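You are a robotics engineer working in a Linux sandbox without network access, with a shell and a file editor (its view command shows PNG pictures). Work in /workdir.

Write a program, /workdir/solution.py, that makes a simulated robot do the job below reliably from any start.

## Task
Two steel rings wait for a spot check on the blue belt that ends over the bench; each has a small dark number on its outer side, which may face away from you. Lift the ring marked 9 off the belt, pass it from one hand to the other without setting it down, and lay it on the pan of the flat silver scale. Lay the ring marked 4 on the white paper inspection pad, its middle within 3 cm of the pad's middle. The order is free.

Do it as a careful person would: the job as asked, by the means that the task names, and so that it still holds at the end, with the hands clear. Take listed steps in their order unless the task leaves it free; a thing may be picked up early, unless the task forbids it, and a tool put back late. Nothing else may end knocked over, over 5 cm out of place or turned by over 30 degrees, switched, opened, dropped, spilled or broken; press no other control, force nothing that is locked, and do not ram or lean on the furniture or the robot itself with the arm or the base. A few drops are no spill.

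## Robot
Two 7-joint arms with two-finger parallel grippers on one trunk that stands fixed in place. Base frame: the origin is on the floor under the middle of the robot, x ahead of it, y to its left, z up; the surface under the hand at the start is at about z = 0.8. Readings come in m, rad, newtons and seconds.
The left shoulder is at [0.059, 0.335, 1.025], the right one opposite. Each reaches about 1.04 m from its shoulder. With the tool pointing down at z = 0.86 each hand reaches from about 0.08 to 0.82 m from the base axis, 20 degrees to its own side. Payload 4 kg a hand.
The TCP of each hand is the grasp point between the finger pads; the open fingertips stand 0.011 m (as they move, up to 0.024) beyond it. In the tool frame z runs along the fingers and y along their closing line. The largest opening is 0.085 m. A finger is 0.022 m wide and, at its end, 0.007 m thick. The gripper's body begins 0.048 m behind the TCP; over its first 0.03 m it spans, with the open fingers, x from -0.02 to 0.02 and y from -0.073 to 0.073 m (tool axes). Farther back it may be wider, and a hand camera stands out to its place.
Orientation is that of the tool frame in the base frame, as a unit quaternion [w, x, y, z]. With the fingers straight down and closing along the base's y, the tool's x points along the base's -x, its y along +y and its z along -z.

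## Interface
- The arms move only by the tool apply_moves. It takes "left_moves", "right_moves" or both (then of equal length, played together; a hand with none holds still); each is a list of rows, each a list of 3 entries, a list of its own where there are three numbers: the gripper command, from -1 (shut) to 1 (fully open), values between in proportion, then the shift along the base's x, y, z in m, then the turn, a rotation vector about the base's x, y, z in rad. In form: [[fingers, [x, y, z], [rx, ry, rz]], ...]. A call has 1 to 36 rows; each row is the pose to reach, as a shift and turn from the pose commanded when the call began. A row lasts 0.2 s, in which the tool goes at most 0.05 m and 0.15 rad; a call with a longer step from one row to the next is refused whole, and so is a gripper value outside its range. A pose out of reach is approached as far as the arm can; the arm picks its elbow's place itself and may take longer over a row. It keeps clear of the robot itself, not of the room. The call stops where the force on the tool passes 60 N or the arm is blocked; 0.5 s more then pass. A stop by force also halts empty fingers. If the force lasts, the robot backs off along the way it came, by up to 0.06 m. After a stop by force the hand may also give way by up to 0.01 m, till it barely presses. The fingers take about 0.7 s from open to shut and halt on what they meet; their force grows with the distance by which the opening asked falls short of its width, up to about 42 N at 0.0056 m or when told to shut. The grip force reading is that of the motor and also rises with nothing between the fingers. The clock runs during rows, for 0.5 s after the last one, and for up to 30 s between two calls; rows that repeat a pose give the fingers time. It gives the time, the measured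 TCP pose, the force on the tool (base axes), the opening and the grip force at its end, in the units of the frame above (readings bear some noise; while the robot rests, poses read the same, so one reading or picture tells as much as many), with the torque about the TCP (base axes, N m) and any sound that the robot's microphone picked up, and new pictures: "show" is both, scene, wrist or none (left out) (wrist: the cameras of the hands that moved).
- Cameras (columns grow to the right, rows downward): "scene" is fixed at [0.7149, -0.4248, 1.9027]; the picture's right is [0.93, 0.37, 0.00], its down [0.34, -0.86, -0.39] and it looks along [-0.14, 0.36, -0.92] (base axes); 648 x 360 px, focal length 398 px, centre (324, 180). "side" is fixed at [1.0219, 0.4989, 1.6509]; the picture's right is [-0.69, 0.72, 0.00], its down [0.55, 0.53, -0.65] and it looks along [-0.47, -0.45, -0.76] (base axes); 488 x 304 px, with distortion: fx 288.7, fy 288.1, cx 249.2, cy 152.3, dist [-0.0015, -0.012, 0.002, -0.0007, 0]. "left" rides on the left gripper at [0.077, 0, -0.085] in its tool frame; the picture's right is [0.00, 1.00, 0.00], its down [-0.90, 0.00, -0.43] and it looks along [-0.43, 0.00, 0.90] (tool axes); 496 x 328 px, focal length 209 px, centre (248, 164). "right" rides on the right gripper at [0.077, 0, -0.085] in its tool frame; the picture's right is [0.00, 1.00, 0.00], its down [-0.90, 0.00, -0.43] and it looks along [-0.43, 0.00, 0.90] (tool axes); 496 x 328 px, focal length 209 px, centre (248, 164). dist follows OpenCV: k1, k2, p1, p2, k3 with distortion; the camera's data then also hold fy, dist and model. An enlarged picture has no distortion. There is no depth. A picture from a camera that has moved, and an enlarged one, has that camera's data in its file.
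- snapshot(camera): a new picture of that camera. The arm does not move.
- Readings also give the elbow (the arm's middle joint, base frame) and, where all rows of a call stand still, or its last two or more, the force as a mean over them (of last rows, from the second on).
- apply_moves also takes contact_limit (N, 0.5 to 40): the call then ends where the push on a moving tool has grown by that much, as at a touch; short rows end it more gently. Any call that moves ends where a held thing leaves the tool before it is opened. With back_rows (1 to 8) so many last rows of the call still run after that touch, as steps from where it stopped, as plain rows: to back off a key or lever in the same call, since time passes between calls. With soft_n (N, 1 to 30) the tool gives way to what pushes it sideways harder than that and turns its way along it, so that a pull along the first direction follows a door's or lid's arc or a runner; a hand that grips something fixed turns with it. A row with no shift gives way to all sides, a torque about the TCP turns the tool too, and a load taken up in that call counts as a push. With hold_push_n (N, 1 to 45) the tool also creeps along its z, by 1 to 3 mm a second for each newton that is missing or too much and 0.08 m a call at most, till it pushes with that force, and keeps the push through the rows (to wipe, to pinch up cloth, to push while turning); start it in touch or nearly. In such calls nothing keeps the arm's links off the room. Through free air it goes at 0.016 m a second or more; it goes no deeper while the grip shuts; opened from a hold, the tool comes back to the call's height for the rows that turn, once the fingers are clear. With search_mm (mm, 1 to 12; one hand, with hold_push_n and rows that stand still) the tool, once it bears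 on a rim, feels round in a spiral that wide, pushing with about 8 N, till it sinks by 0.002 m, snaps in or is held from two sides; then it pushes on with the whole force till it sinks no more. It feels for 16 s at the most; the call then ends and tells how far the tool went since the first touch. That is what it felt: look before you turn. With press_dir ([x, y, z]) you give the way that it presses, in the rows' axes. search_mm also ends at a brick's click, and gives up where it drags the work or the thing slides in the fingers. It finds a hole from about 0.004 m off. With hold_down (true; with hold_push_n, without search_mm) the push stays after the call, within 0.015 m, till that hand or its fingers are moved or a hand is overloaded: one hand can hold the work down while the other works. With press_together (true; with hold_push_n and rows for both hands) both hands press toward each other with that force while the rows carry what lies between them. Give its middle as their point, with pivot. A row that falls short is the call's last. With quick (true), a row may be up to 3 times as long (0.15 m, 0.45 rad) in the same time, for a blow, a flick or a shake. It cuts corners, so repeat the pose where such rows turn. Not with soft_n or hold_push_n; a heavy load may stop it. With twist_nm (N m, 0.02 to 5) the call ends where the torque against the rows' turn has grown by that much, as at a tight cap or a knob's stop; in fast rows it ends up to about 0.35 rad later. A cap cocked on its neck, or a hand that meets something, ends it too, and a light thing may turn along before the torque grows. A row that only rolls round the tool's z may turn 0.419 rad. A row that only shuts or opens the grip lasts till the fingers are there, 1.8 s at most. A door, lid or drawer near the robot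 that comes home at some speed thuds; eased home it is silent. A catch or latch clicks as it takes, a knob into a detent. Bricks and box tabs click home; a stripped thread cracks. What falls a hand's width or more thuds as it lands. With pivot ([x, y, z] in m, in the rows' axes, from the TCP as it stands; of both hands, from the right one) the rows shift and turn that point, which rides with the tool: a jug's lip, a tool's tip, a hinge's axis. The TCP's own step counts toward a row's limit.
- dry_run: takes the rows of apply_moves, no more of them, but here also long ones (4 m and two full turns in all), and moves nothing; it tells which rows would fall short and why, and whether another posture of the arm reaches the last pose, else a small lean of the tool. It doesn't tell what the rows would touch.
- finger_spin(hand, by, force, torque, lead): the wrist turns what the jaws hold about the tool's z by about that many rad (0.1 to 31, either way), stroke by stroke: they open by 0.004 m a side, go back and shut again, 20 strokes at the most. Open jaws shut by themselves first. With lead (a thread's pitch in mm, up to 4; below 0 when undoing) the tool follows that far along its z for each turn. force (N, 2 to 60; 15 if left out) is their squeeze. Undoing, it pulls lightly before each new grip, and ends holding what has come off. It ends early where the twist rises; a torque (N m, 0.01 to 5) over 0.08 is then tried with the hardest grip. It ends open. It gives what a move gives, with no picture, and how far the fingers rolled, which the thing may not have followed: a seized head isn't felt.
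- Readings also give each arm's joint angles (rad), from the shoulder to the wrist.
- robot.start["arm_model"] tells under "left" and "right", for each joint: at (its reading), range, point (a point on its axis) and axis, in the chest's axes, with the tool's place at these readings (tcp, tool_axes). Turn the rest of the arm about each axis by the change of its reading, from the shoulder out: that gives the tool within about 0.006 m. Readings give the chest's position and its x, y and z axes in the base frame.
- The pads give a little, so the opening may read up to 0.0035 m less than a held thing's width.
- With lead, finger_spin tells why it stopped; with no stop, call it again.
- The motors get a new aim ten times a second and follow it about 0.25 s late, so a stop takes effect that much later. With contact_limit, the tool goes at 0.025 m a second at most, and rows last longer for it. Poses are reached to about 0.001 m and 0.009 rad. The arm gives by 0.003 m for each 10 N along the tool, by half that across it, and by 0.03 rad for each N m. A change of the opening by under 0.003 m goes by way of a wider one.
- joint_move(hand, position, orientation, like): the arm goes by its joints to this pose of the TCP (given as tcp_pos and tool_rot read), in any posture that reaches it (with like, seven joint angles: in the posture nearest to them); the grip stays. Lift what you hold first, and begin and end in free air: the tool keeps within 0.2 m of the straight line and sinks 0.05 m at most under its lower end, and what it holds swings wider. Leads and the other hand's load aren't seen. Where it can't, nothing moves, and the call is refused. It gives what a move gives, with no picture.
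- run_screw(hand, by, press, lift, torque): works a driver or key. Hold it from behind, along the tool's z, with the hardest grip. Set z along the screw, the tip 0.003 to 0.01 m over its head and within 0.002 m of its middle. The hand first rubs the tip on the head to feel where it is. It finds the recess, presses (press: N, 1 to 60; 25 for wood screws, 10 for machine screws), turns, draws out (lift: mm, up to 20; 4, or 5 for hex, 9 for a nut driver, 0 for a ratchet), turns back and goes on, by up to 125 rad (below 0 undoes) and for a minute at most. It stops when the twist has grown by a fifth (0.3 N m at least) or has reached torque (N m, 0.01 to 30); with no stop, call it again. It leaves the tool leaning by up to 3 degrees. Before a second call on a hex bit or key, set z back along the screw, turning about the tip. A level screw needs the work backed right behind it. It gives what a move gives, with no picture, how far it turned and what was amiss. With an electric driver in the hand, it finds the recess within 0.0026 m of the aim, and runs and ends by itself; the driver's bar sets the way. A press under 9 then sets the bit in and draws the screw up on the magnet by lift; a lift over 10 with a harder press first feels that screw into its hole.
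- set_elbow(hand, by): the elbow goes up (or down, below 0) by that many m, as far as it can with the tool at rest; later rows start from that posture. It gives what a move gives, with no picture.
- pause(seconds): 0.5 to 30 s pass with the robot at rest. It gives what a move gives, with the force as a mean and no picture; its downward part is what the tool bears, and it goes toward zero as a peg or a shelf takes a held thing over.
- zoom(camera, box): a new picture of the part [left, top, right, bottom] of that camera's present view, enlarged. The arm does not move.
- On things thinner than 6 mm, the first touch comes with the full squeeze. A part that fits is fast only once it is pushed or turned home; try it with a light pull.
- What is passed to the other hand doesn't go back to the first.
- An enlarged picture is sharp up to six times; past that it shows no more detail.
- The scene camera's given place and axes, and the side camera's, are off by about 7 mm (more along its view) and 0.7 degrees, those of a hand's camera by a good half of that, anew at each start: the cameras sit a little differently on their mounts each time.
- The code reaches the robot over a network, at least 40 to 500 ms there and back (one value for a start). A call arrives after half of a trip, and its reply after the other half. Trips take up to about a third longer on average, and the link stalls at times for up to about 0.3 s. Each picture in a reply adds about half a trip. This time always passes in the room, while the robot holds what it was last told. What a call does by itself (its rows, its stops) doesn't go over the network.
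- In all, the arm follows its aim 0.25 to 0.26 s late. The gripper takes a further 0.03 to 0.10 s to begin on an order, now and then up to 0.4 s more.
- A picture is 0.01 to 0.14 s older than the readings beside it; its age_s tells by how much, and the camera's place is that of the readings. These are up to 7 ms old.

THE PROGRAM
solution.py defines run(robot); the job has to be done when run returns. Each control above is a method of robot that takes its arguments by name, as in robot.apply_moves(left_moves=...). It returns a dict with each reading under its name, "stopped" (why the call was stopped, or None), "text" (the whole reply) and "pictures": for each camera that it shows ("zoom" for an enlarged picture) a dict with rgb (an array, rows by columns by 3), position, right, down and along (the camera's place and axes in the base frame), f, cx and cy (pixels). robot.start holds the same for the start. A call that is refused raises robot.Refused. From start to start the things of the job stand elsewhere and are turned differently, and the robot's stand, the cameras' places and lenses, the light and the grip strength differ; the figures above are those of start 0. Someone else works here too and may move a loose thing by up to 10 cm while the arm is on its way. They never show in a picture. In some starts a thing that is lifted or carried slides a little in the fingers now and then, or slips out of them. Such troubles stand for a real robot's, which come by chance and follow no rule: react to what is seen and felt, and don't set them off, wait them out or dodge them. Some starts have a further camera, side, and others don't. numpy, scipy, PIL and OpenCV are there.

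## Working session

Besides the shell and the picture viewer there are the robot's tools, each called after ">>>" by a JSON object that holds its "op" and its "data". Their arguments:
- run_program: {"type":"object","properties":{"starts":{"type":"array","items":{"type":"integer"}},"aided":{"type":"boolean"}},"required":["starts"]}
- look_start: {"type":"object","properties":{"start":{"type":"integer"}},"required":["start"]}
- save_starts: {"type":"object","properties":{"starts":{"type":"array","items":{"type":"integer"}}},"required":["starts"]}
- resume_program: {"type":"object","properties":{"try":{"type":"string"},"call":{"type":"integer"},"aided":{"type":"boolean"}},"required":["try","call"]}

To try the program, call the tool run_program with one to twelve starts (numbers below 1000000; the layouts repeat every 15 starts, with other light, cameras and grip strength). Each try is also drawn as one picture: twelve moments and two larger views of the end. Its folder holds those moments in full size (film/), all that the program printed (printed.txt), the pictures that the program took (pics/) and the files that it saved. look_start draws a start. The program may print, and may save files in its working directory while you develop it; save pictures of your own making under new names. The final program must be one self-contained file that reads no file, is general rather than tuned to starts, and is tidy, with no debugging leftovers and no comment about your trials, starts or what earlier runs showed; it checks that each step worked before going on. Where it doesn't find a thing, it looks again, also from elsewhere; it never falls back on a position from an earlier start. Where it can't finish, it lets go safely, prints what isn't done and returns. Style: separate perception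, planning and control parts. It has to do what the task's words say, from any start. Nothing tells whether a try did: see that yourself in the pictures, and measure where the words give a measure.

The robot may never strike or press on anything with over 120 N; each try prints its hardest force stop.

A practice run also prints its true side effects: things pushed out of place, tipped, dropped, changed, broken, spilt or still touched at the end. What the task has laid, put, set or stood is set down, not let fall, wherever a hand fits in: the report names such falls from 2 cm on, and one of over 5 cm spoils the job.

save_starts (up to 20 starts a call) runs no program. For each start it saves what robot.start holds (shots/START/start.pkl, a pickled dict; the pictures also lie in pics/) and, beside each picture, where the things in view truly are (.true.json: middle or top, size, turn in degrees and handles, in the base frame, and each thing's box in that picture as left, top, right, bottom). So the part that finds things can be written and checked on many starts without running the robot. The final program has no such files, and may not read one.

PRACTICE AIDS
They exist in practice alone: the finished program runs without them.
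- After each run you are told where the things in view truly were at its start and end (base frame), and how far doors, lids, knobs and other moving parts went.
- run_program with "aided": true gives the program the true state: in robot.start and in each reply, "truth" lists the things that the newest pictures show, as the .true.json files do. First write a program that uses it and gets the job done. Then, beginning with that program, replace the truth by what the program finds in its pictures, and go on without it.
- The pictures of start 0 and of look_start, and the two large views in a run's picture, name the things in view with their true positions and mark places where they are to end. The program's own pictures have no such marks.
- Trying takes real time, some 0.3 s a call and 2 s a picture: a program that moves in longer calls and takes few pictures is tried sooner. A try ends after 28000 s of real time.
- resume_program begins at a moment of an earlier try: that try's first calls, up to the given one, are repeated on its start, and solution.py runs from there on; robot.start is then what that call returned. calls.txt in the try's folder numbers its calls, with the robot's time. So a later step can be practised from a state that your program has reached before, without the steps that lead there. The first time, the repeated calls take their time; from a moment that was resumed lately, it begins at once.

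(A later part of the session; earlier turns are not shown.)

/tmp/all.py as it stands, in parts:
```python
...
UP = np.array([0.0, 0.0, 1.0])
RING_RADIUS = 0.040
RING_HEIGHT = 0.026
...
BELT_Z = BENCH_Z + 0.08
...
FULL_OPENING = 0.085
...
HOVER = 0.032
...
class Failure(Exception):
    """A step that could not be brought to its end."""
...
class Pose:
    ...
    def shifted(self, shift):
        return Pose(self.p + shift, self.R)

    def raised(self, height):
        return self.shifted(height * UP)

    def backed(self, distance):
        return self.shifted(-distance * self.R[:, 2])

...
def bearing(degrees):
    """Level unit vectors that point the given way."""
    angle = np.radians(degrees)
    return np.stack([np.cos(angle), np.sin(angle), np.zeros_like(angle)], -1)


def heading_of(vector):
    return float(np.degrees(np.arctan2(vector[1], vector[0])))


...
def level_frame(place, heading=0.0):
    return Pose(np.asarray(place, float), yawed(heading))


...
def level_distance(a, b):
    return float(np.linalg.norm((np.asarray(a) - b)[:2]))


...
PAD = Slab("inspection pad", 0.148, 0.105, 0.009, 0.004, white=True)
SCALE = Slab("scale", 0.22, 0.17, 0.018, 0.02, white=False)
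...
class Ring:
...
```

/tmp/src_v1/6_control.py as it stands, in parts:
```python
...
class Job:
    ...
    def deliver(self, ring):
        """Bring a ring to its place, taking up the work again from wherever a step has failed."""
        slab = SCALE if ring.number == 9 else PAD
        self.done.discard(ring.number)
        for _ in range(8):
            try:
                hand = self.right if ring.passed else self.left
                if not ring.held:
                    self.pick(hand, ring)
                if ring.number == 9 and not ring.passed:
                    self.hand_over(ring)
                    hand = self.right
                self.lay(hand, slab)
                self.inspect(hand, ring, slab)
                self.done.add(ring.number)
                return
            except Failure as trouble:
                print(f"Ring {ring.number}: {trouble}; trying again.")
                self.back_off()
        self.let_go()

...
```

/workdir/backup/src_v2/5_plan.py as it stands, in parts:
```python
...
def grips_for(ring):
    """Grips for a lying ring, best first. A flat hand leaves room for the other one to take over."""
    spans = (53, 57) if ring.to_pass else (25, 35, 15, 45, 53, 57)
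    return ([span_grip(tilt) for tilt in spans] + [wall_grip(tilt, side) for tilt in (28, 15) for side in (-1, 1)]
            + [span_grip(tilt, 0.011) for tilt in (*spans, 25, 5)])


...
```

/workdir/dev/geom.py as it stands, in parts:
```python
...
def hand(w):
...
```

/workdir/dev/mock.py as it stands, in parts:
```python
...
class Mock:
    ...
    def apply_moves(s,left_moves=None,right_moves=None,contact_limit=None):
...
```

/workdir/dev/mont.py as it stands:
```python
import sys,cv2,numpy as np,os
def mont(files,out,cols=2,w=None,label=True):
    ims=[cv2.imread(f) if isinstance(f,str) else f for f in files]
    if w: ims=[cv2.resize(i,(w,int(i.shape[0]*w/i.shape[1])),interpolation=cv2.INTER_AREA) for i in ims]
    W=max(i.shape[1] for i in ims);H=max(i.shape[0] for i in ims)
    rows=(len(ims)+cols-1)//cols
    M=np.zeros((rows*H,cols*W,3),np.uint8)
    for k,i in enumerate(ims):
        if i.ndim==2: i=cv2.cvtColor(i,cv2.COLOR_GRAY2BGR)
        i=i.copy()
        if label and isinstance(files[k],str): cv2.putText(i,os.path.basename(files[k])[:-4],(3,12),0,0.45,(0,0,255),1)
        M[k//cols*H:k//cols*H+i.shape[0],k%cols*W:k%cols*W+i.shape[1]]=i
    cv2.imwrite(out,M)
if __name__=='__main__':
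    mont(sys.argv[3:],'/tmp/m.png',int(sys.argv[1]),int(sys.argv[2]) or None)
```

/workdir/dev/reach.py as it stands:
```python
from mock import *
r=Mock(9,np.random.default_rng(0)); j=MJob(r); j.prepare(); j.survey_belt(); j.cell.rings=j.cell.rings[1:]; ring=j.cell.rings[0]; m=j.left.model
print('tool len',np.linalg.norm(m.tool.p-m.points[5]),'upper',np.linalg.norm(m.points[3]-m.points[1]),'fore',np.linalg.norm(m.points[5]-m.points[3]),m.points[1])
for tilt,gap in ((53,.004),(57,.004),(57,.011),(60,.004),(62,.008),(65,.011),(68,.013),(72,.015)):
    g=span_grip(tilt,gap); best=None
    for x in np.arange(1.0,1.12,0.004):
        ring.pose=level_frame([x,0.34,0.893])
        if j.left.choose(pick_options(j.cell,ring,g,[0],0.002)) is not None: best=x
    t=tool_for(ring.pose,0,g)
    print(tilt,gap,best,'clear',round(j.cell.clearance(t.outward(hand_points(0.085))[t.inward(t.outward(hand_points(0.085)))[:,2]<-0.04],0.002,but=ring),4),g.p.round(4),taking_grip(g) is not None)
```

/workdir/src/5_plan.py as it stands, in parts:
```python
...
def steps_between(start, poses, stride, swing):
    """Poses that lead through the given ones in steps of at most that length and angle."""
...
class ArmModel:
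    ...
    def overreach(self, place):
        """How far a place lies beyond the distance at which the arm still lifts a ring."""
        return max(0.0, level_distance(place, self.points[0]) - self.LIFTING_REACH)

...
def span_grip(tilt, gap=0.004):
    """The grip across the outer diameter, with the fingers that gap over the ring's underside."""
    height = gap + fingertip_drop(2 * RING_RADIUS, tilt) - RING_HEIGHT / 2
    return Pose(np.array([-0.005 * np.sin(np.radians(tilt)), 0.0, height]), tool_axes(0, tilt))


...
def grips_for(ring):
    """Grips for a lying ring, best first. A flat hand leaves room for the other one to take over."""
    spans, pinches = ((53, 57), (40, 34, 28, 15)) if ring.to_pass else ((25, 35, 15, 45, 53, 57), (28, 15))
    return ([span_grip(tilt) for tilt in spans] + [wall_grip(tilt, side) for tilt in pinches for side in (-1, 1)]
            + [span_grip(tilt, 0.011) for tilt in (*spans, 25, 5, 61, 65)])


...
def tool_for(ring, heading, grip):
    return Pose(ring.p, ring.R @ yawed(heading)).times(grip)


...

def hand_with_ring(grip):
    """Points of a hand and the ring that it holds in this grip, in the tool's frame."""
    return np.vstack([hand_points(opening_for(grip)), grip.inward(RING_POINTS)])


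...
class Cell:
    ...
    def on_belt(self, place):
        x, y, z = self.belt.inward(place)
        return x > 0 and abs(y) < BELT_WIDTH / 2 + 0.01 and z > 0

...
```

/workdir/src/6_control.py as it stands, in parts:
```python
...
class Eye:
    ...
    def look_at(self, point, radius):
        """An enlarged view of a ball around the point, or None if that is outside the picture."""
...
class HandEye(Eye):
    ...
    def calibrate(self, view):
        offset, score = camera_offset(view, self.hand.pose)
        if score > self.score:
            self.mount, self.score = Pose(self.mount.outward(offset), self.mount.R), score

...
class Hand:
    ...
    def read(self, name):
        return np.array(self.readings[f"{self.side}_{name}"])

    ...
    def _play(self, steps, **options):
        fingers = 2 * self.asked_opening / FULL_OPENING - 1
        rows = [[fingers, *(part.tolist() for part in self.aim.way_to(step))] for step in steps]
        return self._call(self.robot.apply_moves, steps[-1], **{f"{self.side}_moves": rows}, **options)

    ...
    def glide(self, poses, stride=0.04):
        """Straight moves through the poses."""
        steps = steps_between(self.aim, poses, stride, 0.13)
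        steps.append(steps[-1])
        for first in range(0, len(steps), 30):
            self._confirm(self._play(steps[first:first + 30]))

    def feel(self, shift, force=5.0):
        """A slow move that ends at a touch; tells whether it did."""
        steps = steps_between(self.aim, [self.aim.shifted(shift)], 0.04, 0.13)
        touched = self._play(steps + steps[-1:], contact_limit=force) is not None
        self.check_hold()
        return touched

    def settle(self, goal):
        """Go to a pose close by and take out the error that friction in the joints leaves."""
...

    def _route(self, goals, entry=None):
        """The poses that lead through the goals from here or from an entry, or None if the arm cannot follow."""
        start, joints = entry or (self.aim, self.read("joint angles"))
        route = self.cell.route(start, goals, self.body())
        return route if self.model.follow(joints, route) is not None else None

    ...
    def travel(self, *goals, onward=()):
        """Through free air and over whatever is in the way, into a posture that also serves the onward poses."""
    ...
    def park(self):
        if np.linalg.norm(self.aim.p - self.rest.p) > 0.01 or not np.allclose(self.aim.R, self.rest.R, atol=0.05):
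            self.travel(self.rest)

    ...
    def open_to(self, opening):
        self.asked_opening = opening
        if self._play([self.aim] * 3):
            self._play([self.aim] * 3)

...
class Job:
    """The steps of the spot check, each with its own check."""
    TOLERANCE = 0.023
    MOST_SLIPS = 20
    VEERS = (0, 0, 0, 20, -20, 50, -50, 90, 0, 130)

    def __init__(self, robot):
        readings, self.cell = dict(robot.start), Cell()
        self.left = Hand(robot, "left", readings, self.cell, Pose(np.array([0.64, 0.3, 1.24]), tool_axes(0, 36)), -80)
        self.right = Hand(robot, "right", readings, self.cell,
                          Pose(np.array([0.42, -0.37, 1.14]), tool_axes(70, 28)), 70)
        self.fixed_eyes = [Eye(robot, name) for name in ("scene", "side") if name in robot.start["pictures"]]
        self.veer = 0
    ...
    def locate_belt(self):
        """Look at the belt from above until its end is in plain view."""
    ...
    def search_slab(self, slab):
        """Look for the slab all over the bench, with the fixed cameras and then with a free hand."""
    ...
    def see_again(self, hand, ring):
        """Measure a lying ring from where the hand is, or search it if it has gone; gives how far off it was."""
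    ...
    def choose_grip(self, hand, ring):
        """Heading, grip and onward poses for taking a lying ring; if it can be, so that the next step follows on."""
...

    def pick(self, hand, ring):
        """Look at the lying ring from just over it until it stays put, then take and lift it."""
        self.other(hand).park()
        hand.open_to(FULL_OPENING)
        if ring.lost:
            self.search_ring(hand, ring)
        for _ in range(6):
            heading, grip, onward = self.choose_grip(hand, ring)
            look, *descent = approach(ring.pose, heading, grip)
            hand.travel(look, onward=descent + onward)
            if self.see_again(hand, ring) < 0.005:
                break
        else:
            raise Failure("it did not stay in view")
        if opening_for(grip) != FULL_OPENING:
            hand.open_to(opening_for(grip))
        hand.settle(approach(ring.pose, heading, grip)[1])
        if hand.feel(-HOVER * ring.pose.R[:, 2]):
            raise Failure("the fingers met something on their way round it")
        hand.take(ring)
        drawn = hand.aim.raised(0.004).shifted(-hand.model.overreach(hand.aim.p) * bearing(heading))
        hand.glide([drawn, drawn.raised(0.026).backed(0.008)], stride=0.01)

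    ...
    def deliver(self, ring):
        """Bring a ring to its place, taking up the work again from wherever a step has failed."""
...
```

```bash
cd /workdir && mkdir -p backup/v3 && cp src/*.py backup/v3/ && cat > solution.py <<'E'
import numpy as np
from scipy.spatial.transform import Rotation as Ro
def axes(h,t): return Ro.from_rotvec([0,0,np.radians(h)]).as_matrix()@Ro.from_rotvec([0,-np.radians(t),0]).as_matrix()@np.diag([1.,-1,-1])
def run(robot):
    S={'r':robot.pause(seconds=0.5)}
    def pose():
        r=S['r']; return np.array(r['left_tcp_pos']),Ro.from_quat(np.roll(r['left_tool_rot'],-1)).as_matrix()
    S['aim']=pose()
    def go(q,f,tilt=69,step=0.02,**k):
        p,R=S['aim']; rv=Ro.from_matrix(axes(0,tilt)@R.T).as_rotvec(); d=np.array(q)-p
        n=int(max(2,np.ceil(np.linalg.norm(d)/step),np.ceil(np.linalg.norm(rv)/0.12)))
        rows=[[f,(d*i/n).tolist(),(rv*i/n).tolist()] for i in list(range(1,n+1))+[n]]
        r=S['r']=robot.apply_moves(left_moves=rows,**k); S['aim']=pose() if r['stopped'] else (np.array(q),axes(0,tilt))
        p,R=pose(); print('   ',np.round(q,4),'->',p.round(4),'tilt %.1f'%np.degrees(np.arccos(-R[2,2])),'w',r['left_width'],'F',r['left_force'],r['stopped'])
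    def ring():
        r=robot.snapshot(camera='left')
        c=max((t['centre'] for t in r['truth'] if t['name']=='steel ring'),key=lambda c:c[0]); print('ring',c); return np.array(c)
    c=np.array([1.103,0.336,0.893])
    for short in (0.023,0.030,0.034,0.038,0.041):
        print('SHORT',short)
        x=c[0]-short
        go([x,c[1],0.943],1); go([x,c[1],0.911],1,contact_limit=5); go([x,c[1],0.911],-1); go([x,c[1],0.911],-1); ring()
        go([x-0.015,c[1],0.912],-1,step=0.005); go([x-0.015,c[1],0.912],1); go([x-0.015,c[1],0.943],1)
        c=ring()
E
```

```text
(no output)
```

>>> {"op": "resume_program", "data": {"try": "025_start99", "call": 49, "aided": true}}

```text
start 99: the program ran to its end; ended at 180 s after 46 calls; force stops 0; side effects: ring was dragged, not carried; picture: runs/027_start99/film.png
truly, at the start (base frame, m): steel ring middle [1.018, 0.356, 0.893], turned -127.0 degrees; bench scale pan top [0.408, -0.27, 0.818], turned -90.0 degrees; steel ring middle [0.846, 0.338, 0.893], turned -99.0 degrees; inspection pad middle [0.366, -0.018, 0.804], turned 34.0 degrees; height gauge lever middle [0.648, -0.143, 0.938], turned to -0.0 degrees (shut 0.0, open 60.0); bench scale middle [0.39, -0.27, 0.809], turned -90.0 degrees; gauge platen middle [0.65, -0.1, 0.838], slid to -0.0 (shut 0.0, open 0.055); height gauge middle [0.67, -0.1, 0.905], turned -90.0 degrees; bench scale tare button middle [0.304, -0.325, 0.819], slid to -0.0 (shut 0.0, open 0.002); rubber stamp middle [0.67, -0.245, 0.839], turned -90.0 degrees; height gauge zero button middle [0.735, -0.055, 0.839], slid to -0.0 (shut 0.0, open 0.004); gauge start button middle [0.775, -0.245, 0.864], slid to -0.0 (shut 0.0, open 0.004); tool drawer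 middle [0.403, -0.28, 0.687], slid to 0.0 (shut 0.0, open 0.36); nail brush middle [0.7, -0.36, 0.817], turned -88.0 degrees; mastering button middle [0.775, -0.3, 0.864], slid to -0.0 (shut 0.0, open 0.004)
truly, at the end (base frame, m): steel ring middle [1.146, 0.335, 0.893], turned -118.0 degrees; bench scale pan top [0.408, -0.27, 0.818], turned -90.0 degrees; steel ring middle [0.368, -0.017, 0.822], turned -178.0 degrees; inspection pad middle [0.366, -0.018, 0.804], turned 34.0 degrees; ramp roller middle [1.073, 0.159, 0.859], turned to 0.0 degrees (shut 0.0, open 360.0); ramp roller middle [1.083, 0.159, 0.861], turned to 0.0 degrees (shut 0.0, open 360.0); ramp roller middle [1.064, 0.159, 0.858], turned to 0.0 degrees (shut 0.0, open 360.0); ramp roller middle [1.092, 0.159, 0.862], turned to 0.0 degrees (shut 0.0, open 360.0); ramp roller middle [1.055, 0.159, 0.856], turned to 0.0 degrees (shut 0.0, open 360.0); ramp roller middle [1.101, 0.159, 0.864], turned to 0.0 degrees (shut 0.0, open 360.0); ramp roller middle [1.046, 0.159, 0.854], turned to 0.0 degrees (shut 0.0, open 360.0); ramp roller middle [1.11, 0.159, 0.866], turned to 0.0 degrees (shut 0.0, open 360.0); ramp roller middle [1.036, 0.159, 0.853], turned to 0.0 degrees (shut 0.0, open 360.0); ramp roller middle [1.12, 0.159, 0.867], turned to 0.0 degrees (shut 0.0, open 360.0); ramp roller middle [1.027, 0.159, 0.851], turned to 0.0 degrees (shut 0.0, open 360.0); ramp roller middle [1.129, 0.159, 0.869], turned to 0.0 degrees (shut 0.0, open 360.0)
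truly, parts that move: height gauge lever turns from 0 (shut) to 60 (open) degrees: -0 at the start, -0 to -0 on the way, -0 at the end; gauge platen slides from 0 (shut) to 55 (open) mm: -0 at the start, -0 to -0 on the way, -0 at the end; bench scale tare button slides from 0 (shut) to 2 (open) mm: -0 at the start, -0 to -0 on the way, -0 at the end; height gauge zero button slides from 0 (shut) to 4 (open) mm: -0 at the start, -0 to -0 on the way, -0 at the end; gauge start button slides from 0 (shut) to 4 (open) mm: -0 at the start, -0 to -0 on the way, -0 at the end; tool drawer slides from 0 (shut) to 360 (open) mm: 0 at the start, 0 to 0 on the way, 0 at the end; mastering button slides from 0 (shut) to 4 (open) mm: -0 at the start, -0 to -0 on the way, -0 at the end; ramp roller turns from 0 (shut) to 360 (open) degrees: 0 at the start, 0 to 0 on the way, 0 at the end
F [-2.4, 0.0, 1.2] None
ring [1.146, 0.335, 0.893]
    [1.085 0.334 0.912] -> [1.0689 0.3362 0.9118] tilt 68.9 w 0.0002 F [0.1, 1.1, 0.4] None
    [1.085 0.334 0.912] -> [1.0689 0.3362 0.9114] tilt 68.9 w 0.0853 F [0.0, 1.3, 0.0] None
    [1.085 0.334 0.943] -> [1.0687 0.3352 0.941 ] tilt 68.7 w 0.0853 F [0.3, 0.2, -0.3] None
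ring [1.146, 0.335, 0.893]
SHORT 0.034
    [1.112 0.335 0.943] -> [1.0826 0.3357 0.9426] tilt 68.7 w 0.0853 F [0.1, -0.2, -0.6] None
    [1.112 0.335 0.911] -> [1.083  0.3355 0.9104] tilt 68.7 w 0.0853 F [-0.7, 0.1, -0.3] None
    [1.112 0.335 0.911] -> [1.0826 0.3359 0.9099] tilt 68.7 w 0.0 F [-0.5, 0.6, -0.3] None
    [1.112 0.335 0.911] -> [1.0827 0.3358 0.91  ] tilt 68.7 w 0.0 F [-0.5, 0.1, -0.3] None
ring [1.146, 0.335, 0.893]
    [1.097 0.335 0.912] -> [1.0685 0.3363 0.911 ] tilt 68.7 w 0.0 F [0.9, 0.1, -0.2] None
    [1.097 0.335 0.912] -> [1.0684 0.3365 0.9111] tilt 68.7 w 0.0854 F [0.5, -0.3, -0.6] None
    [1.097 0.335 0.943] -> [1.0676 0.3362 0.9392] tilt 68.7 w 0.0854 F [-0.4, -0.4, 0.0] None
ring [1.146, 0.335, 0.893]
SHORT 0.038
    [1.108 0.335 0.943] -> [1.0781 0.3368 0.9419] tilt 68.7 w 0.0854 F [-0.9, 0.1, 0.1] None
    [1.108 0.335 0.911] -> [1.0791 0.3364 0.9092] tilt 68.7 w 0.0854 F [-0.2, -0.3, 0.4] None
    [1.108 0.335 0.911] -> [1.079  0.3364 0.9099] tilt 68.7 w 0.0001 F [-0.6, 0.1, -1.2] None
    [1.108 0.335 0.911] -> [1.079  0.3364 0.9099] tilt 68.7 w 0.0001 F [1.0, 0.8, 0.6] None
ring [1.146, 0.335, 0.893]
    [1.093 0.335 0.912] -> [1.0633 0.3358 0.9103] tilt 68.8 w 0.0001 F [-0.4, 0.1, -0.5] None
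    [1.093 0.335 0.912] -> [1.0633 0.3358 0.9098] tilt 68.7 w 0.0852 F [0.5, 0.2, -0.1] None
    [1.093 0.335 0.943] -> [1.0625 0.3357 0.9409] tilt 68.7 w 0.0852 F [0.3, -0.1, -0.1] None
ring [1.146, 0.335, 0.893]
SHORT 0.041
    [1.105 0.335 0.943] -> [1.0744 0.337  0.9418] tilt 68.7 w 0.0852 F [0.2, 0.5, 0.6] None
    [1.105 0.335 0.911] -> [1.0761 0.3365 0.9101] tilt 68.7 w 0.0852 F [0.7, 0.2, 0.4] None
    [1.105 0.335 0.911] -> [1.076  0.3364 0.91  ] tilt 68.7 w 0.0 F [0.3, 0.4, -0.1] None
    [1.105 0.335 0.911] -> [1.076  0.3364 0.91  ] tilt 68.7 w 0.0 F [-0.5, -0.5, 0.0] None
ring [1.146, 0.335, 0.893]
    [1.09  0.335 0.912] -> [1.0602 0.3361 0.9101] tilt 68.7 w 0.0 F [-0.1, 0.2, -0.4] None
    [1.09  0.335 0.912] -> [1.0603 0.336  0.9104] tilt 68.7 w 0.0852 F [-0.5, -0.8, -0.2] None
    [1.09  0.335 0.943] -> [1.0605 0.3378 0.9418] tilt 68.8 w 0.0852 F [-0.3, -0.1, 1.2] None
ring [1.146, 0.335, 0.893]
```

```bash
cd /workdir && head -22 runs/027_start99/printed.txt; ls runs/027_start99/pics | grep png | head -20; python dev/mont.py 2 0 $(ls runs/027_start99/pics/*_left.png | tail -10 | head -4)
```

```text
SHORT 0.023
    [1.08  0.336 0.943] -> [1.0802 0.334  0.9465] tilt 69.1 w 0.0855 F [-0.4, -0.2, 0.9] None
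    [1.08  0.336 0.911] -> [1.0793 0.3341 0.9102] tilt 68.9 w 0.0855 F [-0.5, 0.5, 0.1] None
    [1.08  0.336 0.911] -> [1.0793 0.335  0.9112] tilt 69.2 w 0.0756 F [-0.6, 1.7, 1.8] None
    [1.08  0.336 0.911] -> [1.0793 0.335  0.9111] tilt 69.2 w 0.0756 F [-1.1, 1.3, 1.6] None
ring [1.104, 0.335, 0.893]
    [1.065 0.336 0.912] -> [1.0631 0.332  0.9045] tilt 69.0 w 0.0 F [-6.4, -0.4, 3.1] stopped in row 5 (left hand): the held thing left the tool; the commanded pose is now the measured one
    [1.065 0.336 0.912] -> [1.0658 0.3383 0.9121] tilt 68.7 w 0.0851 F [0.9, 1.1, 1.0] None
    [1.065 0.336 0.943] -> [1.0652 0.3368 0.9416] tilt 68.6 w 0.0851 F [-0.3, -0.4, 1.3] None
ring [1.13, 0.334, 0.893]
SHORT 0.03
    [1.1   0.334 0.943] -> [1.0824 0.335  0.943 ] tilt 68.6 w 0.0851 F [0.2, 0.0, 0.0] None
    [1.1   0.334 0.911] -> [1.0831 0.3353 0.9104] tilt 68.6 w 0.0851 F [0.4, 0.5, 0.3] None
    [1.1   0.334 0.911] -> [1.083  0.3359 0.9114] tilt 68.9 w 0.0002 F [-2.8, -0.3, 2.2] None
    [1.1   0.334 0.911] -> [1.083  0.3359 0.9114] tilt 68.9 w 0.0002 F [-2.4, 0.0, 1.2] None
ring [1.146, 0.335, 0.893]
    [1.085 0.334 0.912] -> [1.0689 0.3362 0.9118] tilt 68.9 w 0.0002 F [0.1, 1.1, 0.4] None
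    [1.085 0.334 0.912] -> [1.0689 0.3362 0.9114] tilt 68.9 w 0.0853 F [0.0, 1.3, 0.0] None
    [1.085 0.334 0.943] -> [1.0687 0.3352 0.941 ] tilt 68.7 w 0.0853 F [0.3, 0.2, -0.3] None
ring [1.146, 0.335, 0.893]
SHORT 0.034
    [1.112 0.335 0.943] -> [1.0826 0.3357 0.9426] tilt 68.7 w 0.0853 F [0.1, -0.2, -0.6] None
065_zoom.png
073_left.png
078_left.png
084_left.png
089_left.png
095_left.png
100_left.png
106_left.png
111_left.png
117_left.png
121_left.png
```

View /tmp/m.png

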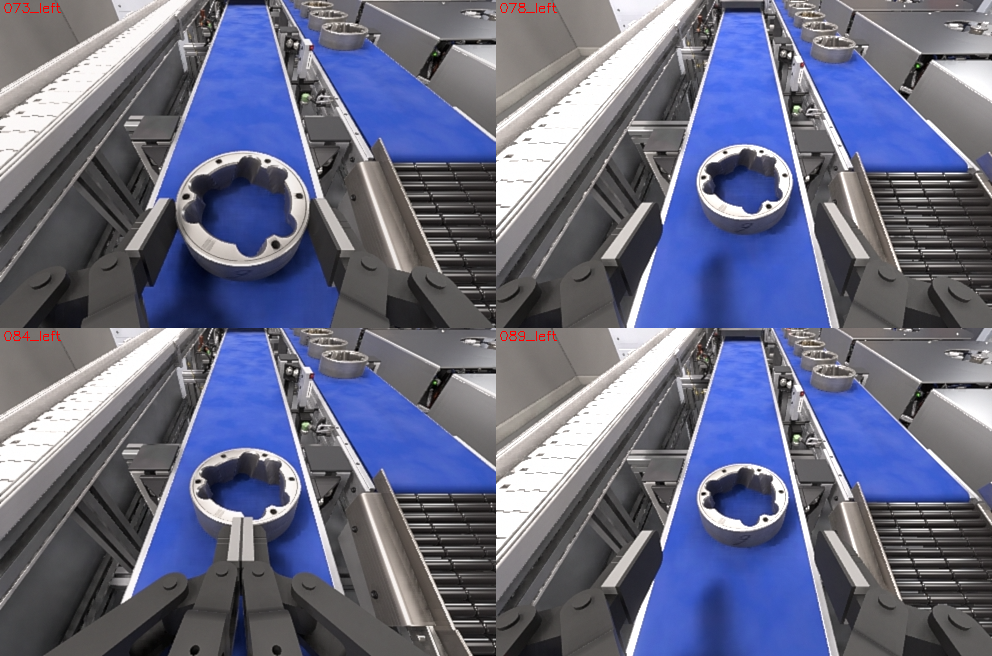

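```bash
cd /workdir; cat > dev/raw_head.py <<'E'
import numpy as np
from scipy.spatial.transform import Rotation as Ro
def axes(h,t): return Ro.from_rotvec([0,0,np.radians(h)]).as_matrix()@Ro.from_rotvec([0,-np.radians(t),0]).as_matrix()@np.diag([1.,-1,-1])
def F(w): return 2*w/0.085-1
def run(robot):
    S={'r':robot.pause(seconds=0.5)}
    def pose():
        r=S['r']; return np.array(r['left_tcp_pos']),Ro.from_quat(np.roll(r['left_tool_rot'],-1)).as_matrix()
    S['aim']=pose()
    def go(q,f,tilt=69,step=0.02,say=True,**k):
        p,R=S['aim']; rv=Ro.from_matrix(axes(0,tilt)@R.T).as_rotvec(); d=np.array(q)-p
        n=int(max(2,np.ceil(np.linalg.norm(d)/step),np.ceil(np.linalg.norm(rv)/0.12)))
        rows=[[f,(d*i/n).tolist(),(rv*i/n).tolist()] for i in list(range(1,n+1))+[n]]
        r=S['r']=robot.apply_moves(left_moves=rows,**k); S['aim']=pose() if r['stopped'] else (np.array(q),axes(0,tilt))
        p,R=pose()
        if say: print('   ',np.round(q,4),'->',p.round(4),'tilt %.1f'%np.degrees(np.arccos(-R[2,2])),'w',r['left_width'],'g',r['left_grasp_force'],'F',r['left_force'],'M',r['left_moment'],(r['stopped'] or '')[:60])
        return r
    def ring():
        r=robot.snapshot(camera='left')
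        c=max((t['centre'] for t in r['truth'] if t['name']=='steel ring'),key=lambda c:c[0]); print('ring',c); return np.array(c)
    c=np.array([1.103,0.336,0.893])
E
(cat dev/raw_head.py; cat <<'E'
    for tilt in (69,73,77):
        go([1.02,0.336,0.935],1,tilt,say=False); go([1.02,0.336,0.89],1,tilt,step=0.004,contact_limit=4); robot.snapshot(camera='side'); go([1.02,0.336,0.94],1,tilt,say=False)
E
) > solution.py
```

```text
(no output)
```

>>> {"op": "resume_program", "data": {"try": "025_start99", "call": 49, "aided": true}}

```text
start 99: the program ran to its end; ended at 120 s after 13 calls; force stops 0; side effects: ring was dragged, not carried; picture: runs/028_start99/film.png
truly, at the start (base frame, m): steel ring middle [1.018, 0.356, 0.893], turned -127.0 degrees; bench scale pan top [0.408, -0.27, 0.818], turned -90.0 degrees; steel ring middle [0.846, 0.338, 0.893], turned -99.0 degrees; inspection pad middle [0.366, -0.018, 0.804], turned 34.0 degrees; height gauge lever middle [0.648, -0.143, 0.938], turned to -0.0 degrees (shut 0.0, open 60.0); bench scale middle [0.39, -0.27, 0.809], turned -90.0 degrees; gauge platen middle [0.65, -0.1, 0.838], slid to -0.0 (shut 0.0, open 0.055); height gauge middle [0.67, -0.1, 0.905], turned -90.0 degrees; bench scale tare button middle [0.304, -0.325, 0.819], slid to -0.0 (shut 0.0, open 0.002); rubber stamp middle [0.67, -0.245, 0.839], turned -90.0 degrees; height gauge zero button middle [0.735, -0.055, 0.839], slid to -0.0 (shut 0.0, open 0.004); gauge start button middle [0.775, -0.245, 0.864], slid to -0.0 (shut 0.0, open 0.004); tool drawer middle [0.403, -0.28, 0.687], slid to 0.0 (shut 0.0, open 0.36); nail brush middle [0.7, -0.36, 0.817], turned -88.0 degrees; mastering button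 middle [0.775, -0.3, 0.864], slid to -0.0 (shut 0.0, open 0.004)
truly, at the end (base frame, m): steel ring middle [1.103, 0.336, 0.893], turned -119.0 degrees; bench scale pan top [0.408, -0.27, 0.818], turned -90.0 degrees; steel ring middle [0.368, -0.017, 0.822], turned -178.0 degrees; inspection pad middle [0.366, -0.018, 0.804], turned 34.0 degrees; ramp roller middle [1.036, 0.159, 0.853], turned to 0.0 degrees (shut 0.0, open 360.0); ramp roller middle [1.027, 0.159, 0.851], turned to 0.0 degrees (shut 0.0, open 360.0); ramp roller middle [1.046, 0.159, 0.854], turned to 0.0 degrees (shut 0.0, open 360.0); ramp roller middle [1.018, 0.159, 0.85], turned to 0.0 degrees (shut 0.0, open 360.0); ramp roller middle [1.055, 0.159, 0.856], turned to 0.0 degrees (shut 0.0, open 360.0); ramp roller middle [1.064, 0.159, 0.858], turned to 0.0 degrees (shut 0.0, open 360.0); ramp roller middle [1.073, 0.159, 0.859], turned to 0.0 degrees (shut 0.0, open 360.0); ramp roller middle [1.083, 0.159, 0.861], turned to 0.0 degrees (shut 0.0, open 360.0); ramp roller middle [1.092, 0.159, 0.862], turned to 0.0 degrees (shut 0.0, open 360.0); ramp roller middle [1.101, 0.159, 0.864], turned to 0.0 degrees (shut 0.0, open 360.0); ramp roller middle [1.11, 0.159, 0.866], turned to 0.0 degrees (shut 0.0, open 360.0); ramp roller middle [1.12, 0.159, 0.867], turned to 0.0 degrees (shut 0.0, open 360.0)
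truly, parts that move: height gauge lever turns from 0 (shut) to 60 (open) degrees: -0 at the start, -0 to -0 on the way, -0 at the end; gauge platen slides from 0 (shut) to 55 (open) mm: -0 at the start, -0 to -0 on the way, -0 at the end; bench scale tare button slides from 0 (shut) to 2 (open) mm: -0 at the start, -0 to -0 on the way, -0 at the end; height gauge zero button slides from 0 (shut) to 4 (open) mm: -0 at the start, -0 to -0 on the way, -0 at the end; gauge start button slides from 0 (shut) to 4 (open) mm: -0 at the start, -0 to -0 on the way, -0 at the end; tool drawer slides from 0 (shut) to 360 (open) mm: 0 at the start, 0 to 0 on the way, 0 at the end; mastering button slides from 0 (shut) to 4 (open) mm: -0 at the start, -0 to -0 on the way, -0 at the end; ramp roller turns from 0 (shut) to 360 (open) degrees: 0 at the start, 0 to 0 on the way, 0 at the end
    [1.02  0.336 0.89 ] -> [1.02   0.336  0.8991] tilt 68.6 w 0.0855 g 0.0 F [-0.6, -0.1, 0.1] M [-0.02, 0.03, 0.0] stopped in row 12 (left hand): the force on the tool changed
    [1.02  0.336 0.89 ] -> [1.0208 0.3354 0.9071] tilt 73.4 w 0.0855 g 0.1 F [-0.5, 0.4, -0.3] M [-0.01, -0.05, 0.01] stopped in row 10 (left hand): the force on the tool changed
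    [1.02  0.336 0.89 ] -> [1.0189 0.3356 0.9127] tilt 76.9 w 0.0855 g 0.0 F [-1.4, -0.4, 0.1] M [-0.02, -0.03, -0.04] stopped in row 9 (left hand): the force on the tool changed
```

```bash
cd /workdir; (cat dev/raw_head.py; cat <<'E'
    T=75; Z=0.912
    def trial(c,short,pull,f):
        print('SHORT',short,'squeeze',f)
        x=min(c[0]-short,1.0925)
        go([x,c[1],0.943],1,T,say=False); go([x,c[1],Z],1,T,contact_limit=5); go([x,c[1],Z],f,T,say=False); go([x,c[1],Z],f,T)
        go([x-pull,c[1],Z],f,T,step=0.006); p=S['aim'][0]; go(p,1,T,say=False); go([p[0],p[1],0.943],1,T,say=False)
        d=ring(); print('   moved',(d-c).round(3)); return d
    c=trial(c,0.0,0.10,-1)
    for short in (0.018,0.022,0.026,0.030):
        chord=2*np.sqrt(0.04**2-(short-0.0115)**2)
        c=trial(c,short,0.03,F(chord-0.006))
E
) > solution.py
```

```text
(no output)
```

>>> {"op": "resume_program", "data": {"try": "025_start99", "call": 49, "aided": true}}

```text
start 99: the program ran to its end; ended at 172 s after 41 calls; force stops 0; side effects: none; picture: runs/029_start99/film.png
truly, at the start (base frame, m): steel ring middle [1.018, 0.356, 0.893], turned -127.0 degrees; bench scale pan top [0.408, -0.27, 0.818], turned -90.0 degrees; steel ring middle [0.846, 0.338, 0.893], turned -99.0 degrees; inspection pad middle [0.366, -0.018, 0.804], turned 34.0 degrees; height gauge lever middle [0.648, -0.143, 0.938], turned to -0.0 degrees (shut 0.0, open 60.0); bench scale middle [0.39, -0.27, 0.809], turned -90.0 degrees; gauge platen middle [0.65, -0.1, 0.838], slid to -0.0 (shut 0.0, open 0.055); height gauge middle [0.67, -0.1, 0.905], turned -90.0 degrees; bench scale tare button middle [0.304, -0.325, 0.819], slid to -0.0 (shut 0.0, open 0.002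); rubber stamp middle [0.67, -0.245, 0.839], turned -90.0 degrees; height gauge zero button middle [0.735, -0.055, 0.839], slid to -0.0 (shut 0.0, open 0.004); gauge start button middle [0.775, -0.245, 0.864], slid to -0.0 (shut 0.0, open 0.004); tool drawer middle [0.403, -0.28, 0.687], slid to 0.0 (shut 0.0, open 0.36); nail brush middle [0.7, -0.36, 0.817], turned -88.0 degrees; mastering button middle [0.775, -0.3, 0.864], slid to -0.0 (shut 0.0, open 0.004)
truly, at the end (base frame, m): steel ring middle [1.02, 0.331, 0.893], turned -119.0 degrees; bench scale pan top [0.408, -0.27, 0.818], turned -90.0 degrees; steel ring middle [0.368, -0.017, 0.822], turned -178.0 degrees; inspection pad middle [0.366, -0.018, 0.804], turned 34.0 degrees; ramp roller middle [1.018, 0.159, 0.85], turned to 0.0 degrees (shut 0.0, open 360.0); ramp roller middle [1.027, 0.159, 0.851], turned to 0.0 degrees (shut 0.0, open 360.0); ramp roller middle [1.036, 0.159, 0.853], turned to 0.0 degrees (shut 0.0, open 360.0); ramp roller middle [1.046, 0.159, 0.854], turned to 0.0 degrees (shut 0.0, open 360.0); ramp roller middle [1.055, 0.159, 0.856], turned to 0.0 degrees (shut 0.0, open 360.0); ramp roller middle [1.064, 0.159, 0.858], turned to 0.0 degrees (shut 0.0, open 360.0); ramp roller middle [1.073, 0.159, 0.859], turned to 0.0 degrees (shut 0.0, open 360.0); ramp roller middle [1.083, 0.159, 0.861], turned to 0.0 degrees (shut 0.0, open 360.0); ramp roller middle [1.092, 0.159, 0.862], turned to 0.0 degrees (shut 0.0, open 360.0); ramp roller middle [1.101, 0.159, 0.864], turned to 0.0 degrees (shut 0.0, open 360.0); ramp roller middle [1.11, 0.159, 0.866], turned to 0.0 degrees (shut 0.0, open 360.0); ramp roller middle [1.12, 0.159, 0.867], turned to 0.0 degrees (shut 0.0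, open 360.0)
truly, parts that move: height gauge lever turns from 0 (shut) to 60 (open) degrees: -0 at the start, -0 to -0 on the way, -0 at the end; gauge platen slides from 0 (shut) to 55 (open) mm: -0 at the start, -0 to -0 on the way, -0 at the end; bench scale tare button slides from 0 (shut) to 2 (open) mm: -0 at the start, -0 to -0 on the way, -0 at the end; height gauge zero button slides from 0 (shut) to 4 (open) mm: -0 at the start, -0 to -0 on the way, -0 at the end; gauge start button slides from 0 (shut) to 4 (open) mm: -0 at the start, -0 to -0 on the way, -0 at the end; tool drawer slides from 0 (shut) to 360 (open) mm: 0 at the start, 0 to 0 on the way, 0 at the end; mastering button slides from 0 (shut) to 4 (open) mm: -0 at the start, -0 to -0 on the way, -0 at the end; ramp roller turns from 0 (shut) to 360 (open) degrees: 0 at the start, 0 to 0 on the way, 0 at the end
SHORT 0.0 squeeze -1
    [1.0925 0.336  0.912 ] -> [1.092  0.3337 0.912 ] tilt 75.0 w 0.0855 g 0.1 F [-0.5, 0.5, 0.1] M [0.0, -0.01, 0.0] 
    [1.0925 0.336  0.912 ] -> [1.0923 0.335  0.9116] tilt 74.9 w 0.0796 g 33.5 F [0.5, 1.7, 0.5] M [-0.12, -0.03, 0.07] 
    [0.9925 0.336  0.912 ] -> [0.9932 0.3344 0.912 ] tilt 74.8 w 0.0793 g 32.1 F [-0.1, -0.3, 1.0] M [0.02, 0.02, 0.0] 
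ring [1.007, 0.335, 0.893]
   moved [-0.096 -0.001  0.   ]
SHORT 0.018 squeeze 0.7161572585285538
    [0.989 0.335 0.912] -> [0.9886 0.3345 0.9116] tilt 74.8 w 0.0854 g 0.0 F [0.4, 0.5, 0.3] M [0.03, -0.01, 0.03] 
    [0.989 0.335 0.912] -> [0.9887 0.334  0.9121] tilt 74.8 w 0.0778 g 20.2 F [-1.2, 0.4, 0.2] M [0.06, -0.01, -0.06] 
    [0.959 0.335 0.912] -> [0.9715 0.3351 0.9125] tilt 75.0 w 0.0762 g 0.1 F [0.0, 0.0, 0.3] M [0.0, 0.0, 0.01] stopped in row 5 (left hand): the held thing left the tool; 
ring [1.004, 0.334, 0.893]
   moved [-0.003 -0.001  0.   ]
SHORT 0.022 squeeze 0.6751661033830849
    [0.982 0.334 0.912] -> [0.9818 0.3326 0.9114] tilt 75.0 w 0.0853 g 0.0 F [0.2, 0.5, 0.5] M [0.0, 0.04, 0.0] 
    [0.982 0.334 0.912] -> [0.9818 0.3334 0.9124] tilt 74.7 w 0.0759 g 20.3 F [-0.6, 2.5, 2.1] M [0.06, 0.01, -0.03] 
    [0.952 0.334 0.912] -> [0.9689 0.3305 0.9092] tilt 74.5 w 0.0711 g 0.1 F [0.2, -0.3, 0.7] M [0.06, 0.02, 0.02] stopped in row 4 (left hand): the held thing left the tool; 
ring [1.003, 0.331, 0.893]
   moved [-0.001 -0.003  0.   ]
SHORT 0.026 squeeze 0.6131459224808176
    [0.977 0.331 0.912] -> [0.9775 0.3315 0.9132] tilt 75.0 w 0.0854 g 0.0 F [-0.2, -0.3, 0.4] M [0.01, 0.04, 0.01] 
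    [0.977 0.331 0.912] -> [0.9773 0.3318 0.9117] tilt 75.0 w 0.0687 g 0.0 F [-0.3, -0.5, 0.1] M [0.03, -0.02, 0.0] 
    [0.947 0.331 0.912] -> [0.9463 0.3314 0.911 ] tilt 75.0 w 0.0687 g 0.1 F [-0.4, -0.3, 0.4] M [0.0, 0.01, 0.0] 
ring [1.016, 0.331, 0.893]
   moved [0.013 0.    0.   ]
SHORT 0.03 squeeze 0.5277539412993253
    [0.986 0.331 0.912] -> [0.9852 0.3306 0.9125] tilt 75.0 w 0.0848 g 0.1 F [-0.8, 0.4, -0.4] M [0.01, 0.01, 0.01] 
    [0.986 0.331 0.912] -> [0.9844 0.3306 0.9145] tilt 75.2 w 0.0662 g 3.9 F [-4.0, 0.2, 2.2] M [-0.02, 0.0, -0.05] 
    [0.956 0.331 0.912] -> [0.9788 0.3298 0.9096] tilt 74.9 w 0.0649 g 0.0 F [-0.5, 0.5, 0.7] M [0.0, 0.02, -0.01] stopped in row 3 (left hand): the held thing left the tool; 
ring [1.02, 0.331, 0.893]
   moved [0.004 0.    0.   ]
```

```bash
cd /workdir && cat runs/029_start99/printed.txt | head -14
```

```text
SHORT 0.0 squeeze -1
    [1.0925 0.336  0.912 ] -> [1.092  0.3337 0.912 ] tilt 75.0 w 0.0855 g 0.1 F [-0.5, 0.5, 0.1] M [0.0, -0.01, 0.0] 
    [1.0925 0.336  0.912 ] -> [1.0923 0.335  0.9116] tilt 74.9 w 0.0796 g 33.5 F [0.5, 1.7, 0.5] M [-0.12, -0.03, 0.07] 
    [0.9925 0.336  0.912 ] -> [0.9932 0.3344 0.912 ] tilt 74.8 w 0.0793 g 32.1 F [-0.1, -0.3, 1.0] M [0.02, 0.02, 0.0] 
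ring [1.007, 0.335, 0.893]
   moved [-0.096 -0.001  0.   ]
SHORT 0.018 squeeze 0.7161572585285538
    [0.989 0.335 0.912] -> [0.9886 0.3345 0.9116] tilt 74.8 w 0.0854 g 0.0 F [0.4, 0.5, 0.3] M [0.03, -0.01, 0.03] 
    [0.989 0.335 0.912] -> [0.9887 0.334  0.9121] tilt 74.8 w 0.0778 g 20.2 F [-1.2, 0.4, 0.2] M [0.06, -0.01, -0.06] 
    [0.959 0.335 0.912] -> [0.9715 0.3351 0.9125] tilt 75.0 w 0.0762 g 0.1 F [0.0, 0.0, 0.3] M [0.0, 0.0, 0.01] stopped in row 5 (left hand): the held thing left the tool; 
ring [1.004, 0.334, 0.893]
   moved [-0.003 -0.001  0.   ]
SHORT 0.022 squeeze 0.6751661033830849
    [0.982 0.334 0.912] -> [0.9818 0.3326 0.9114] tilt 75.0 w 0.0853 g 0.0 F [0.2, 0.5, 0.5] M [0.0, 0.04, 0.0] 
```

```bash
cd /workdir; ./build.sh final; cd dev && OMP_NUM_THREADS=1 python reach.py; cd ..; python - <<'E'
import re
p='/workdir/src/5_plan.py'; s=open(p).read()
s=s.replace('''[span_grip(tilt, 0.011) for tilt in (*spans, 25, 5, 61, 65)])''','''[span_grip(tilt, 0.011) for tilt in (*spans, 25, 5)])''')
s=s.replace('''def hand_with_ring(grip):''','''def flat_approach(place, arm):
    """The pose of the flat hand over a ring on the belt in which the arm reaches farthest, and the way ahead."""
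    heading, lying = heading_of(place - arm.points[0]), level_frame([*place[:2], BELT_Z + RING_HEIGHT / 2])
    return tool_for(lying, heading, span_grip(75, 0.019)).raised(HOVER), bearing(heading)


def hand_with_ring(grip):''')
open(p,'w').write(s)
p='/workdir/src/6_control.py'; s=open(p).read()
s=s.replace('''    def _route(self, goals, entry=None):''','''    def stretch(self, shift):
        """Move by the shift, or by as much of it as the arm's length allows."""
        steps = steps_between(self.aim, [self.aim.shifted(shift)], 0.01, 0.13)
        self._play(steps + steps[-1:])
        self.aim = self.pose

    def _route(self, goals, entry=None):''')
s=s.replace('''    def pick(self, hand, ring):''','''    def draw_nearer(self, hand, ring):
        """Catch a ring far up the belt with the fingertips, and slide it to where the hand gets a full grip."""
        hand.travel(flat_approach(ring.pose.p, hand.model)[0].backed(0.06))
        if self.see_again(hand, ring) > 0.005:
            return
        over, ahead = flat_approach(ring.pose.p, hand.model)
        hand.settle(over.shifted(-0.03 * ahead))
        hand.stretch(0.03 * ahead)
        if level_distance(hand.pose.p, over.p) > 0.013:
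            raise Failure("it lies out of reach")
        if hand.feel((over.p[2] - HOVER - hand.pose.p[2]) * UP):
            raise Failure("the fingers met something on their way round it")
        hand.open_to(2 * RING_RADIUS - 0.008)
        if hand.read("width") > 2 * RING_RADIUS - 0.004:
            way = (self.FAR / 2 - hand.model.overreach(ring.pose.p)) * self.cell.belt.R[:, 0]
            hand.glide([hand.aim.shifted(way)], stride=0.006)
            ring.pose = ring.pose.shifted(way)
        hand.open_to(FULL_OPENING)
        hand.glide([hand.aim.raised(HOVER)], stride=0.015)

    def pick(self, hand, ring):''')
s=s.replace('''        for _ in range(6):
            heading, grip, onward = self.choose_grip(hand, ring)
''','''        for _ in range(8):
            if self.cell.on_belt(ring.pose.p) and hand.model.overreach(ring.pose.p) > self.FAR:
                self.draw_nearer(hand, ring)
                continue
            heading, grip, onward = self.choose_grip(hand, ring)
''')
s=s.replace('''    TOLERANCE = 0.023
''','''    TOLERANCE = 0.023
    FAR = 0.085
''')
open(p,'w').write(s)
E
diff backup/v3/6_control.py src/6_control.py | wc -l; cat dev/trace.py; grep -n "def back_off" -A14 src/6_control.py
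```

```text
tool len 0.3095001615508529 upper 0.42081436564880914 fore 0.3144795444980987 [0.0581 0.335  1.0248]
53 0.004 1.032 clear 0.0182 [-0.004   0.      0.0074] True
57 0.004 1.048 clear 0.0112 [-0.0042  0.      0.0071] True
57 0.011 1.048 clear 0.0182 [-0.0042  0.      0.0141] True
60 0.004 1.056 clear 0.0059 [-0.0043  0.      0.0068] True
62 0.008 1.064 clear 0.0063 [-0.0044  0.      0.0106] True
65 0.011 1.072 clear 0.004 [-0.0045  0.      0.0133] True
68 0.013 None clear 0.0008 [-0.0046  0.      0.0149] True
72 0.015 None clear -0.0042 [-0.0048  0.      0.0164] True
37


# ---- development trace (not part of the final program)
import time as _time, sys as _sys
np.set_printoptions(suppress=True, linewidth=200, precision=3)
_log = open('trace.txt', 'w') if __name__ != 'lib' else _sys.stdout
def _say(*a):
    print(*a, file=_log); _log.flush()
def _fmt(x):
    if isinstance(x, Pose): return f"P{x.p.round(4)}lean{lean_of(x):.1f}h{heading_of(x.R[:,0]):.0f}"
    if isinstance(x, Ring): return f"ring{x.number}@{_fmt(x.pose)}"
    if isinstance(x, Hand): return x.side
    if isinstance(x, Eye): return 'eye:' + x.name
    if isinstance(x, Slab): return x.name
    if isinstance(x, (View, Job)): return ''
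    if isinstance(x, (list, tuple)): return '[' + ','.join(_fmt(y) for y in x) + ']'
    if isinstance(x, dict): return str({k: round(v, 2) for k, v in x.items()})
    if isinstance(x, np.ndarray): return str(x.round(3))
    if isinstance(x, float): return f"{x:.3f}"
    return str(x)
def _wrap(f, name, enter):
    def g(*a, **k):
        if enter: _say('>>', name, *map(_fmt, a))
        t = _time.process_time(); r = f(*a, **k)
        if not enter or r is not None: _say('   ', name, *(map(_fmt, a) if not enter else ()), '->', _fmt(r), f'({_time.process_time()-t:.1f}s)')
        return r
    return g
for _n in 'survey_belt read_numbers search_slab search_ring pick hand_over lay inspect back_off set_down put_aside carry'.split():
    setattr(Job, _n, _wrap(getattr(Job, _n), _n, True))
for _n in 'choose_grip choose_seat'.split():
    setattr(Job, _n, _wrap(getattr(Job, _n), _n, False))
for _n in 'fit_ring fit_held_ring read_digit find_slab slab_has_left find_belt camera_offset taking_grip'.split():
    globals()[_n] = _wrap(globals()[_n], _n, False)
_call0 = Hand._call
def _call(self, control, goal, **k):
    try:
        r = _call0(self, control, goal, **k)
    except Failure as e:
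        _say('  REFUSED', e); raise
    rd = self.readings; rows = k.get(self.side + '_moves')
    _say(f"  {self.side[0].upper()} t{rd['time']:.1f}", f"rows{len(rows)}" if rows else getattr(control, '__name__', '?') + str(k.get('by', '')), 'feel' * ('contact_limit' in k), goal.p.round(3),
         f"h{heading_of(self.aim.R[:,1])+90:.0f} t{180-lean_of(goal):.0f}", 'err', (self.pose.way_to(goal)[0] * 1000).round(1), 'q', self.read('joint angles').round(1),
         f"el{self.read('elbow')[2]:.2f} w{self.read('width')}", 'F', self.read('force'), (r or '')[:110], [l for l in rd['text'].split('\n') if 'heard' in l] or '')
    return r
Hand._call = _call
_load0 = Hand.look_at_load
def _load(self):
    _load0(self); _say('    GRIP', self.side, (self.grip.p * 1000).round(1), f'tilt{180-lean_of(self.grip):.1f} roll{np.degrees(self.grip.R[2,1]):.1f}')
Hand.look_at_load = _load
625:    def back_off(self):
626-        """After a failed step, draw empty hands back from whatever they are at."""
627-        for hand in (self.right, self.left):
628-            with suppress(Failure):
629-                hand.check_hold()
630-        for hand in (self.right, self.left):
631-            if hand.ring is None and hand.aim.p[2] < Cell.HIGHEST:
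632-                with suppress(Failure):
633-                    hand.open_to(hand.asked_opening or FULL_OPENING)
634-                    narrow = hand.asked_opening < FULL_OPENING
635-                    hand.glide([hand.aim.backed(0.07) if narrow else hand.aim.raised(0.04).backed(0.01)], stride=0.015)
636-
637-    def deliver(self, ring):
638-        """Bring a ring to its place, taking up the work again from wherever a step has failed."""
639-        self.done.discard(ring.number)
```

```bash
cd /workdir && python - <<'E'
p='/workdir/src/6_control.py'; s=open(p).read()
old=s[s.index("        hand.open_to(2 * RING_RADIUS - 0.008)"):s.index("    def pick(self, hand, ring):")]
new='''        way = (self.FAR / 2 - hand.model.overreach(ring.pose.p)) * self.cell.belt.R[:, 0]
        try:
            hand.open_to(2 * RING_RADIUS - 0.008)
            if hand.read("width") < 2 * RING_RADIUS - 0.005:
                raise Failure("the fingertips did not catch it")
            hand.glide([hand.aim.shifted(way)], stride=0.006)
        finally:
            hand.open_to(FULL_OPENING)
        ring.pose = ring.pose.shifted(way)
        hand.glide([hand.aim.raised(HOVER)], stride=0.015)

'''
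s=s.replace(old,new).replace("FAR = 0.085","FAR = 0.08")
open(p,'w').write(s)
E
sed -i 's/search_ring pick hand_over/search_ring pick draw_nearer hand_over/' dev/trace.py
cat > dev/resume99.py <<'E'


# ---- resume harness (not part of the final program)
def run(robot):
    for name in ('left', 'right', 'scene'):
        robot.start['pictures'][name] = robot.snapshot(camera=name)['pictures'][name]
    job = Job(robot)
    for hand in (job.right, job.left):
        hand.eye.calibrate(hand.eye.look_at(hand.pose.p, 0.05))
    job.cell.belt = level_frame([0.51, 0.34, BELT_Z])
    job.cell.belt = job.locate_belt()
    job.cell.rings = [Ring(level_frame([0.368, -0.017, 0.822]), 4), Ring(level_frame([1.018, 0.356, 0.893]), 9)]
    job.cell.tops[PAD] = level_frame([0.366, -0.018, 0.809], 34)
    job.search_slab(SCALE)
    job.deliver(job.cell.rings[1])
    for hand in (job.left, job.right):
        hand.park()
    print(job.done)
E
cat src/[0-9]*.py dev/trace.py dev/resume99.py > solution.py; python -m py_compile solution.py
```

```text
(no output)
```

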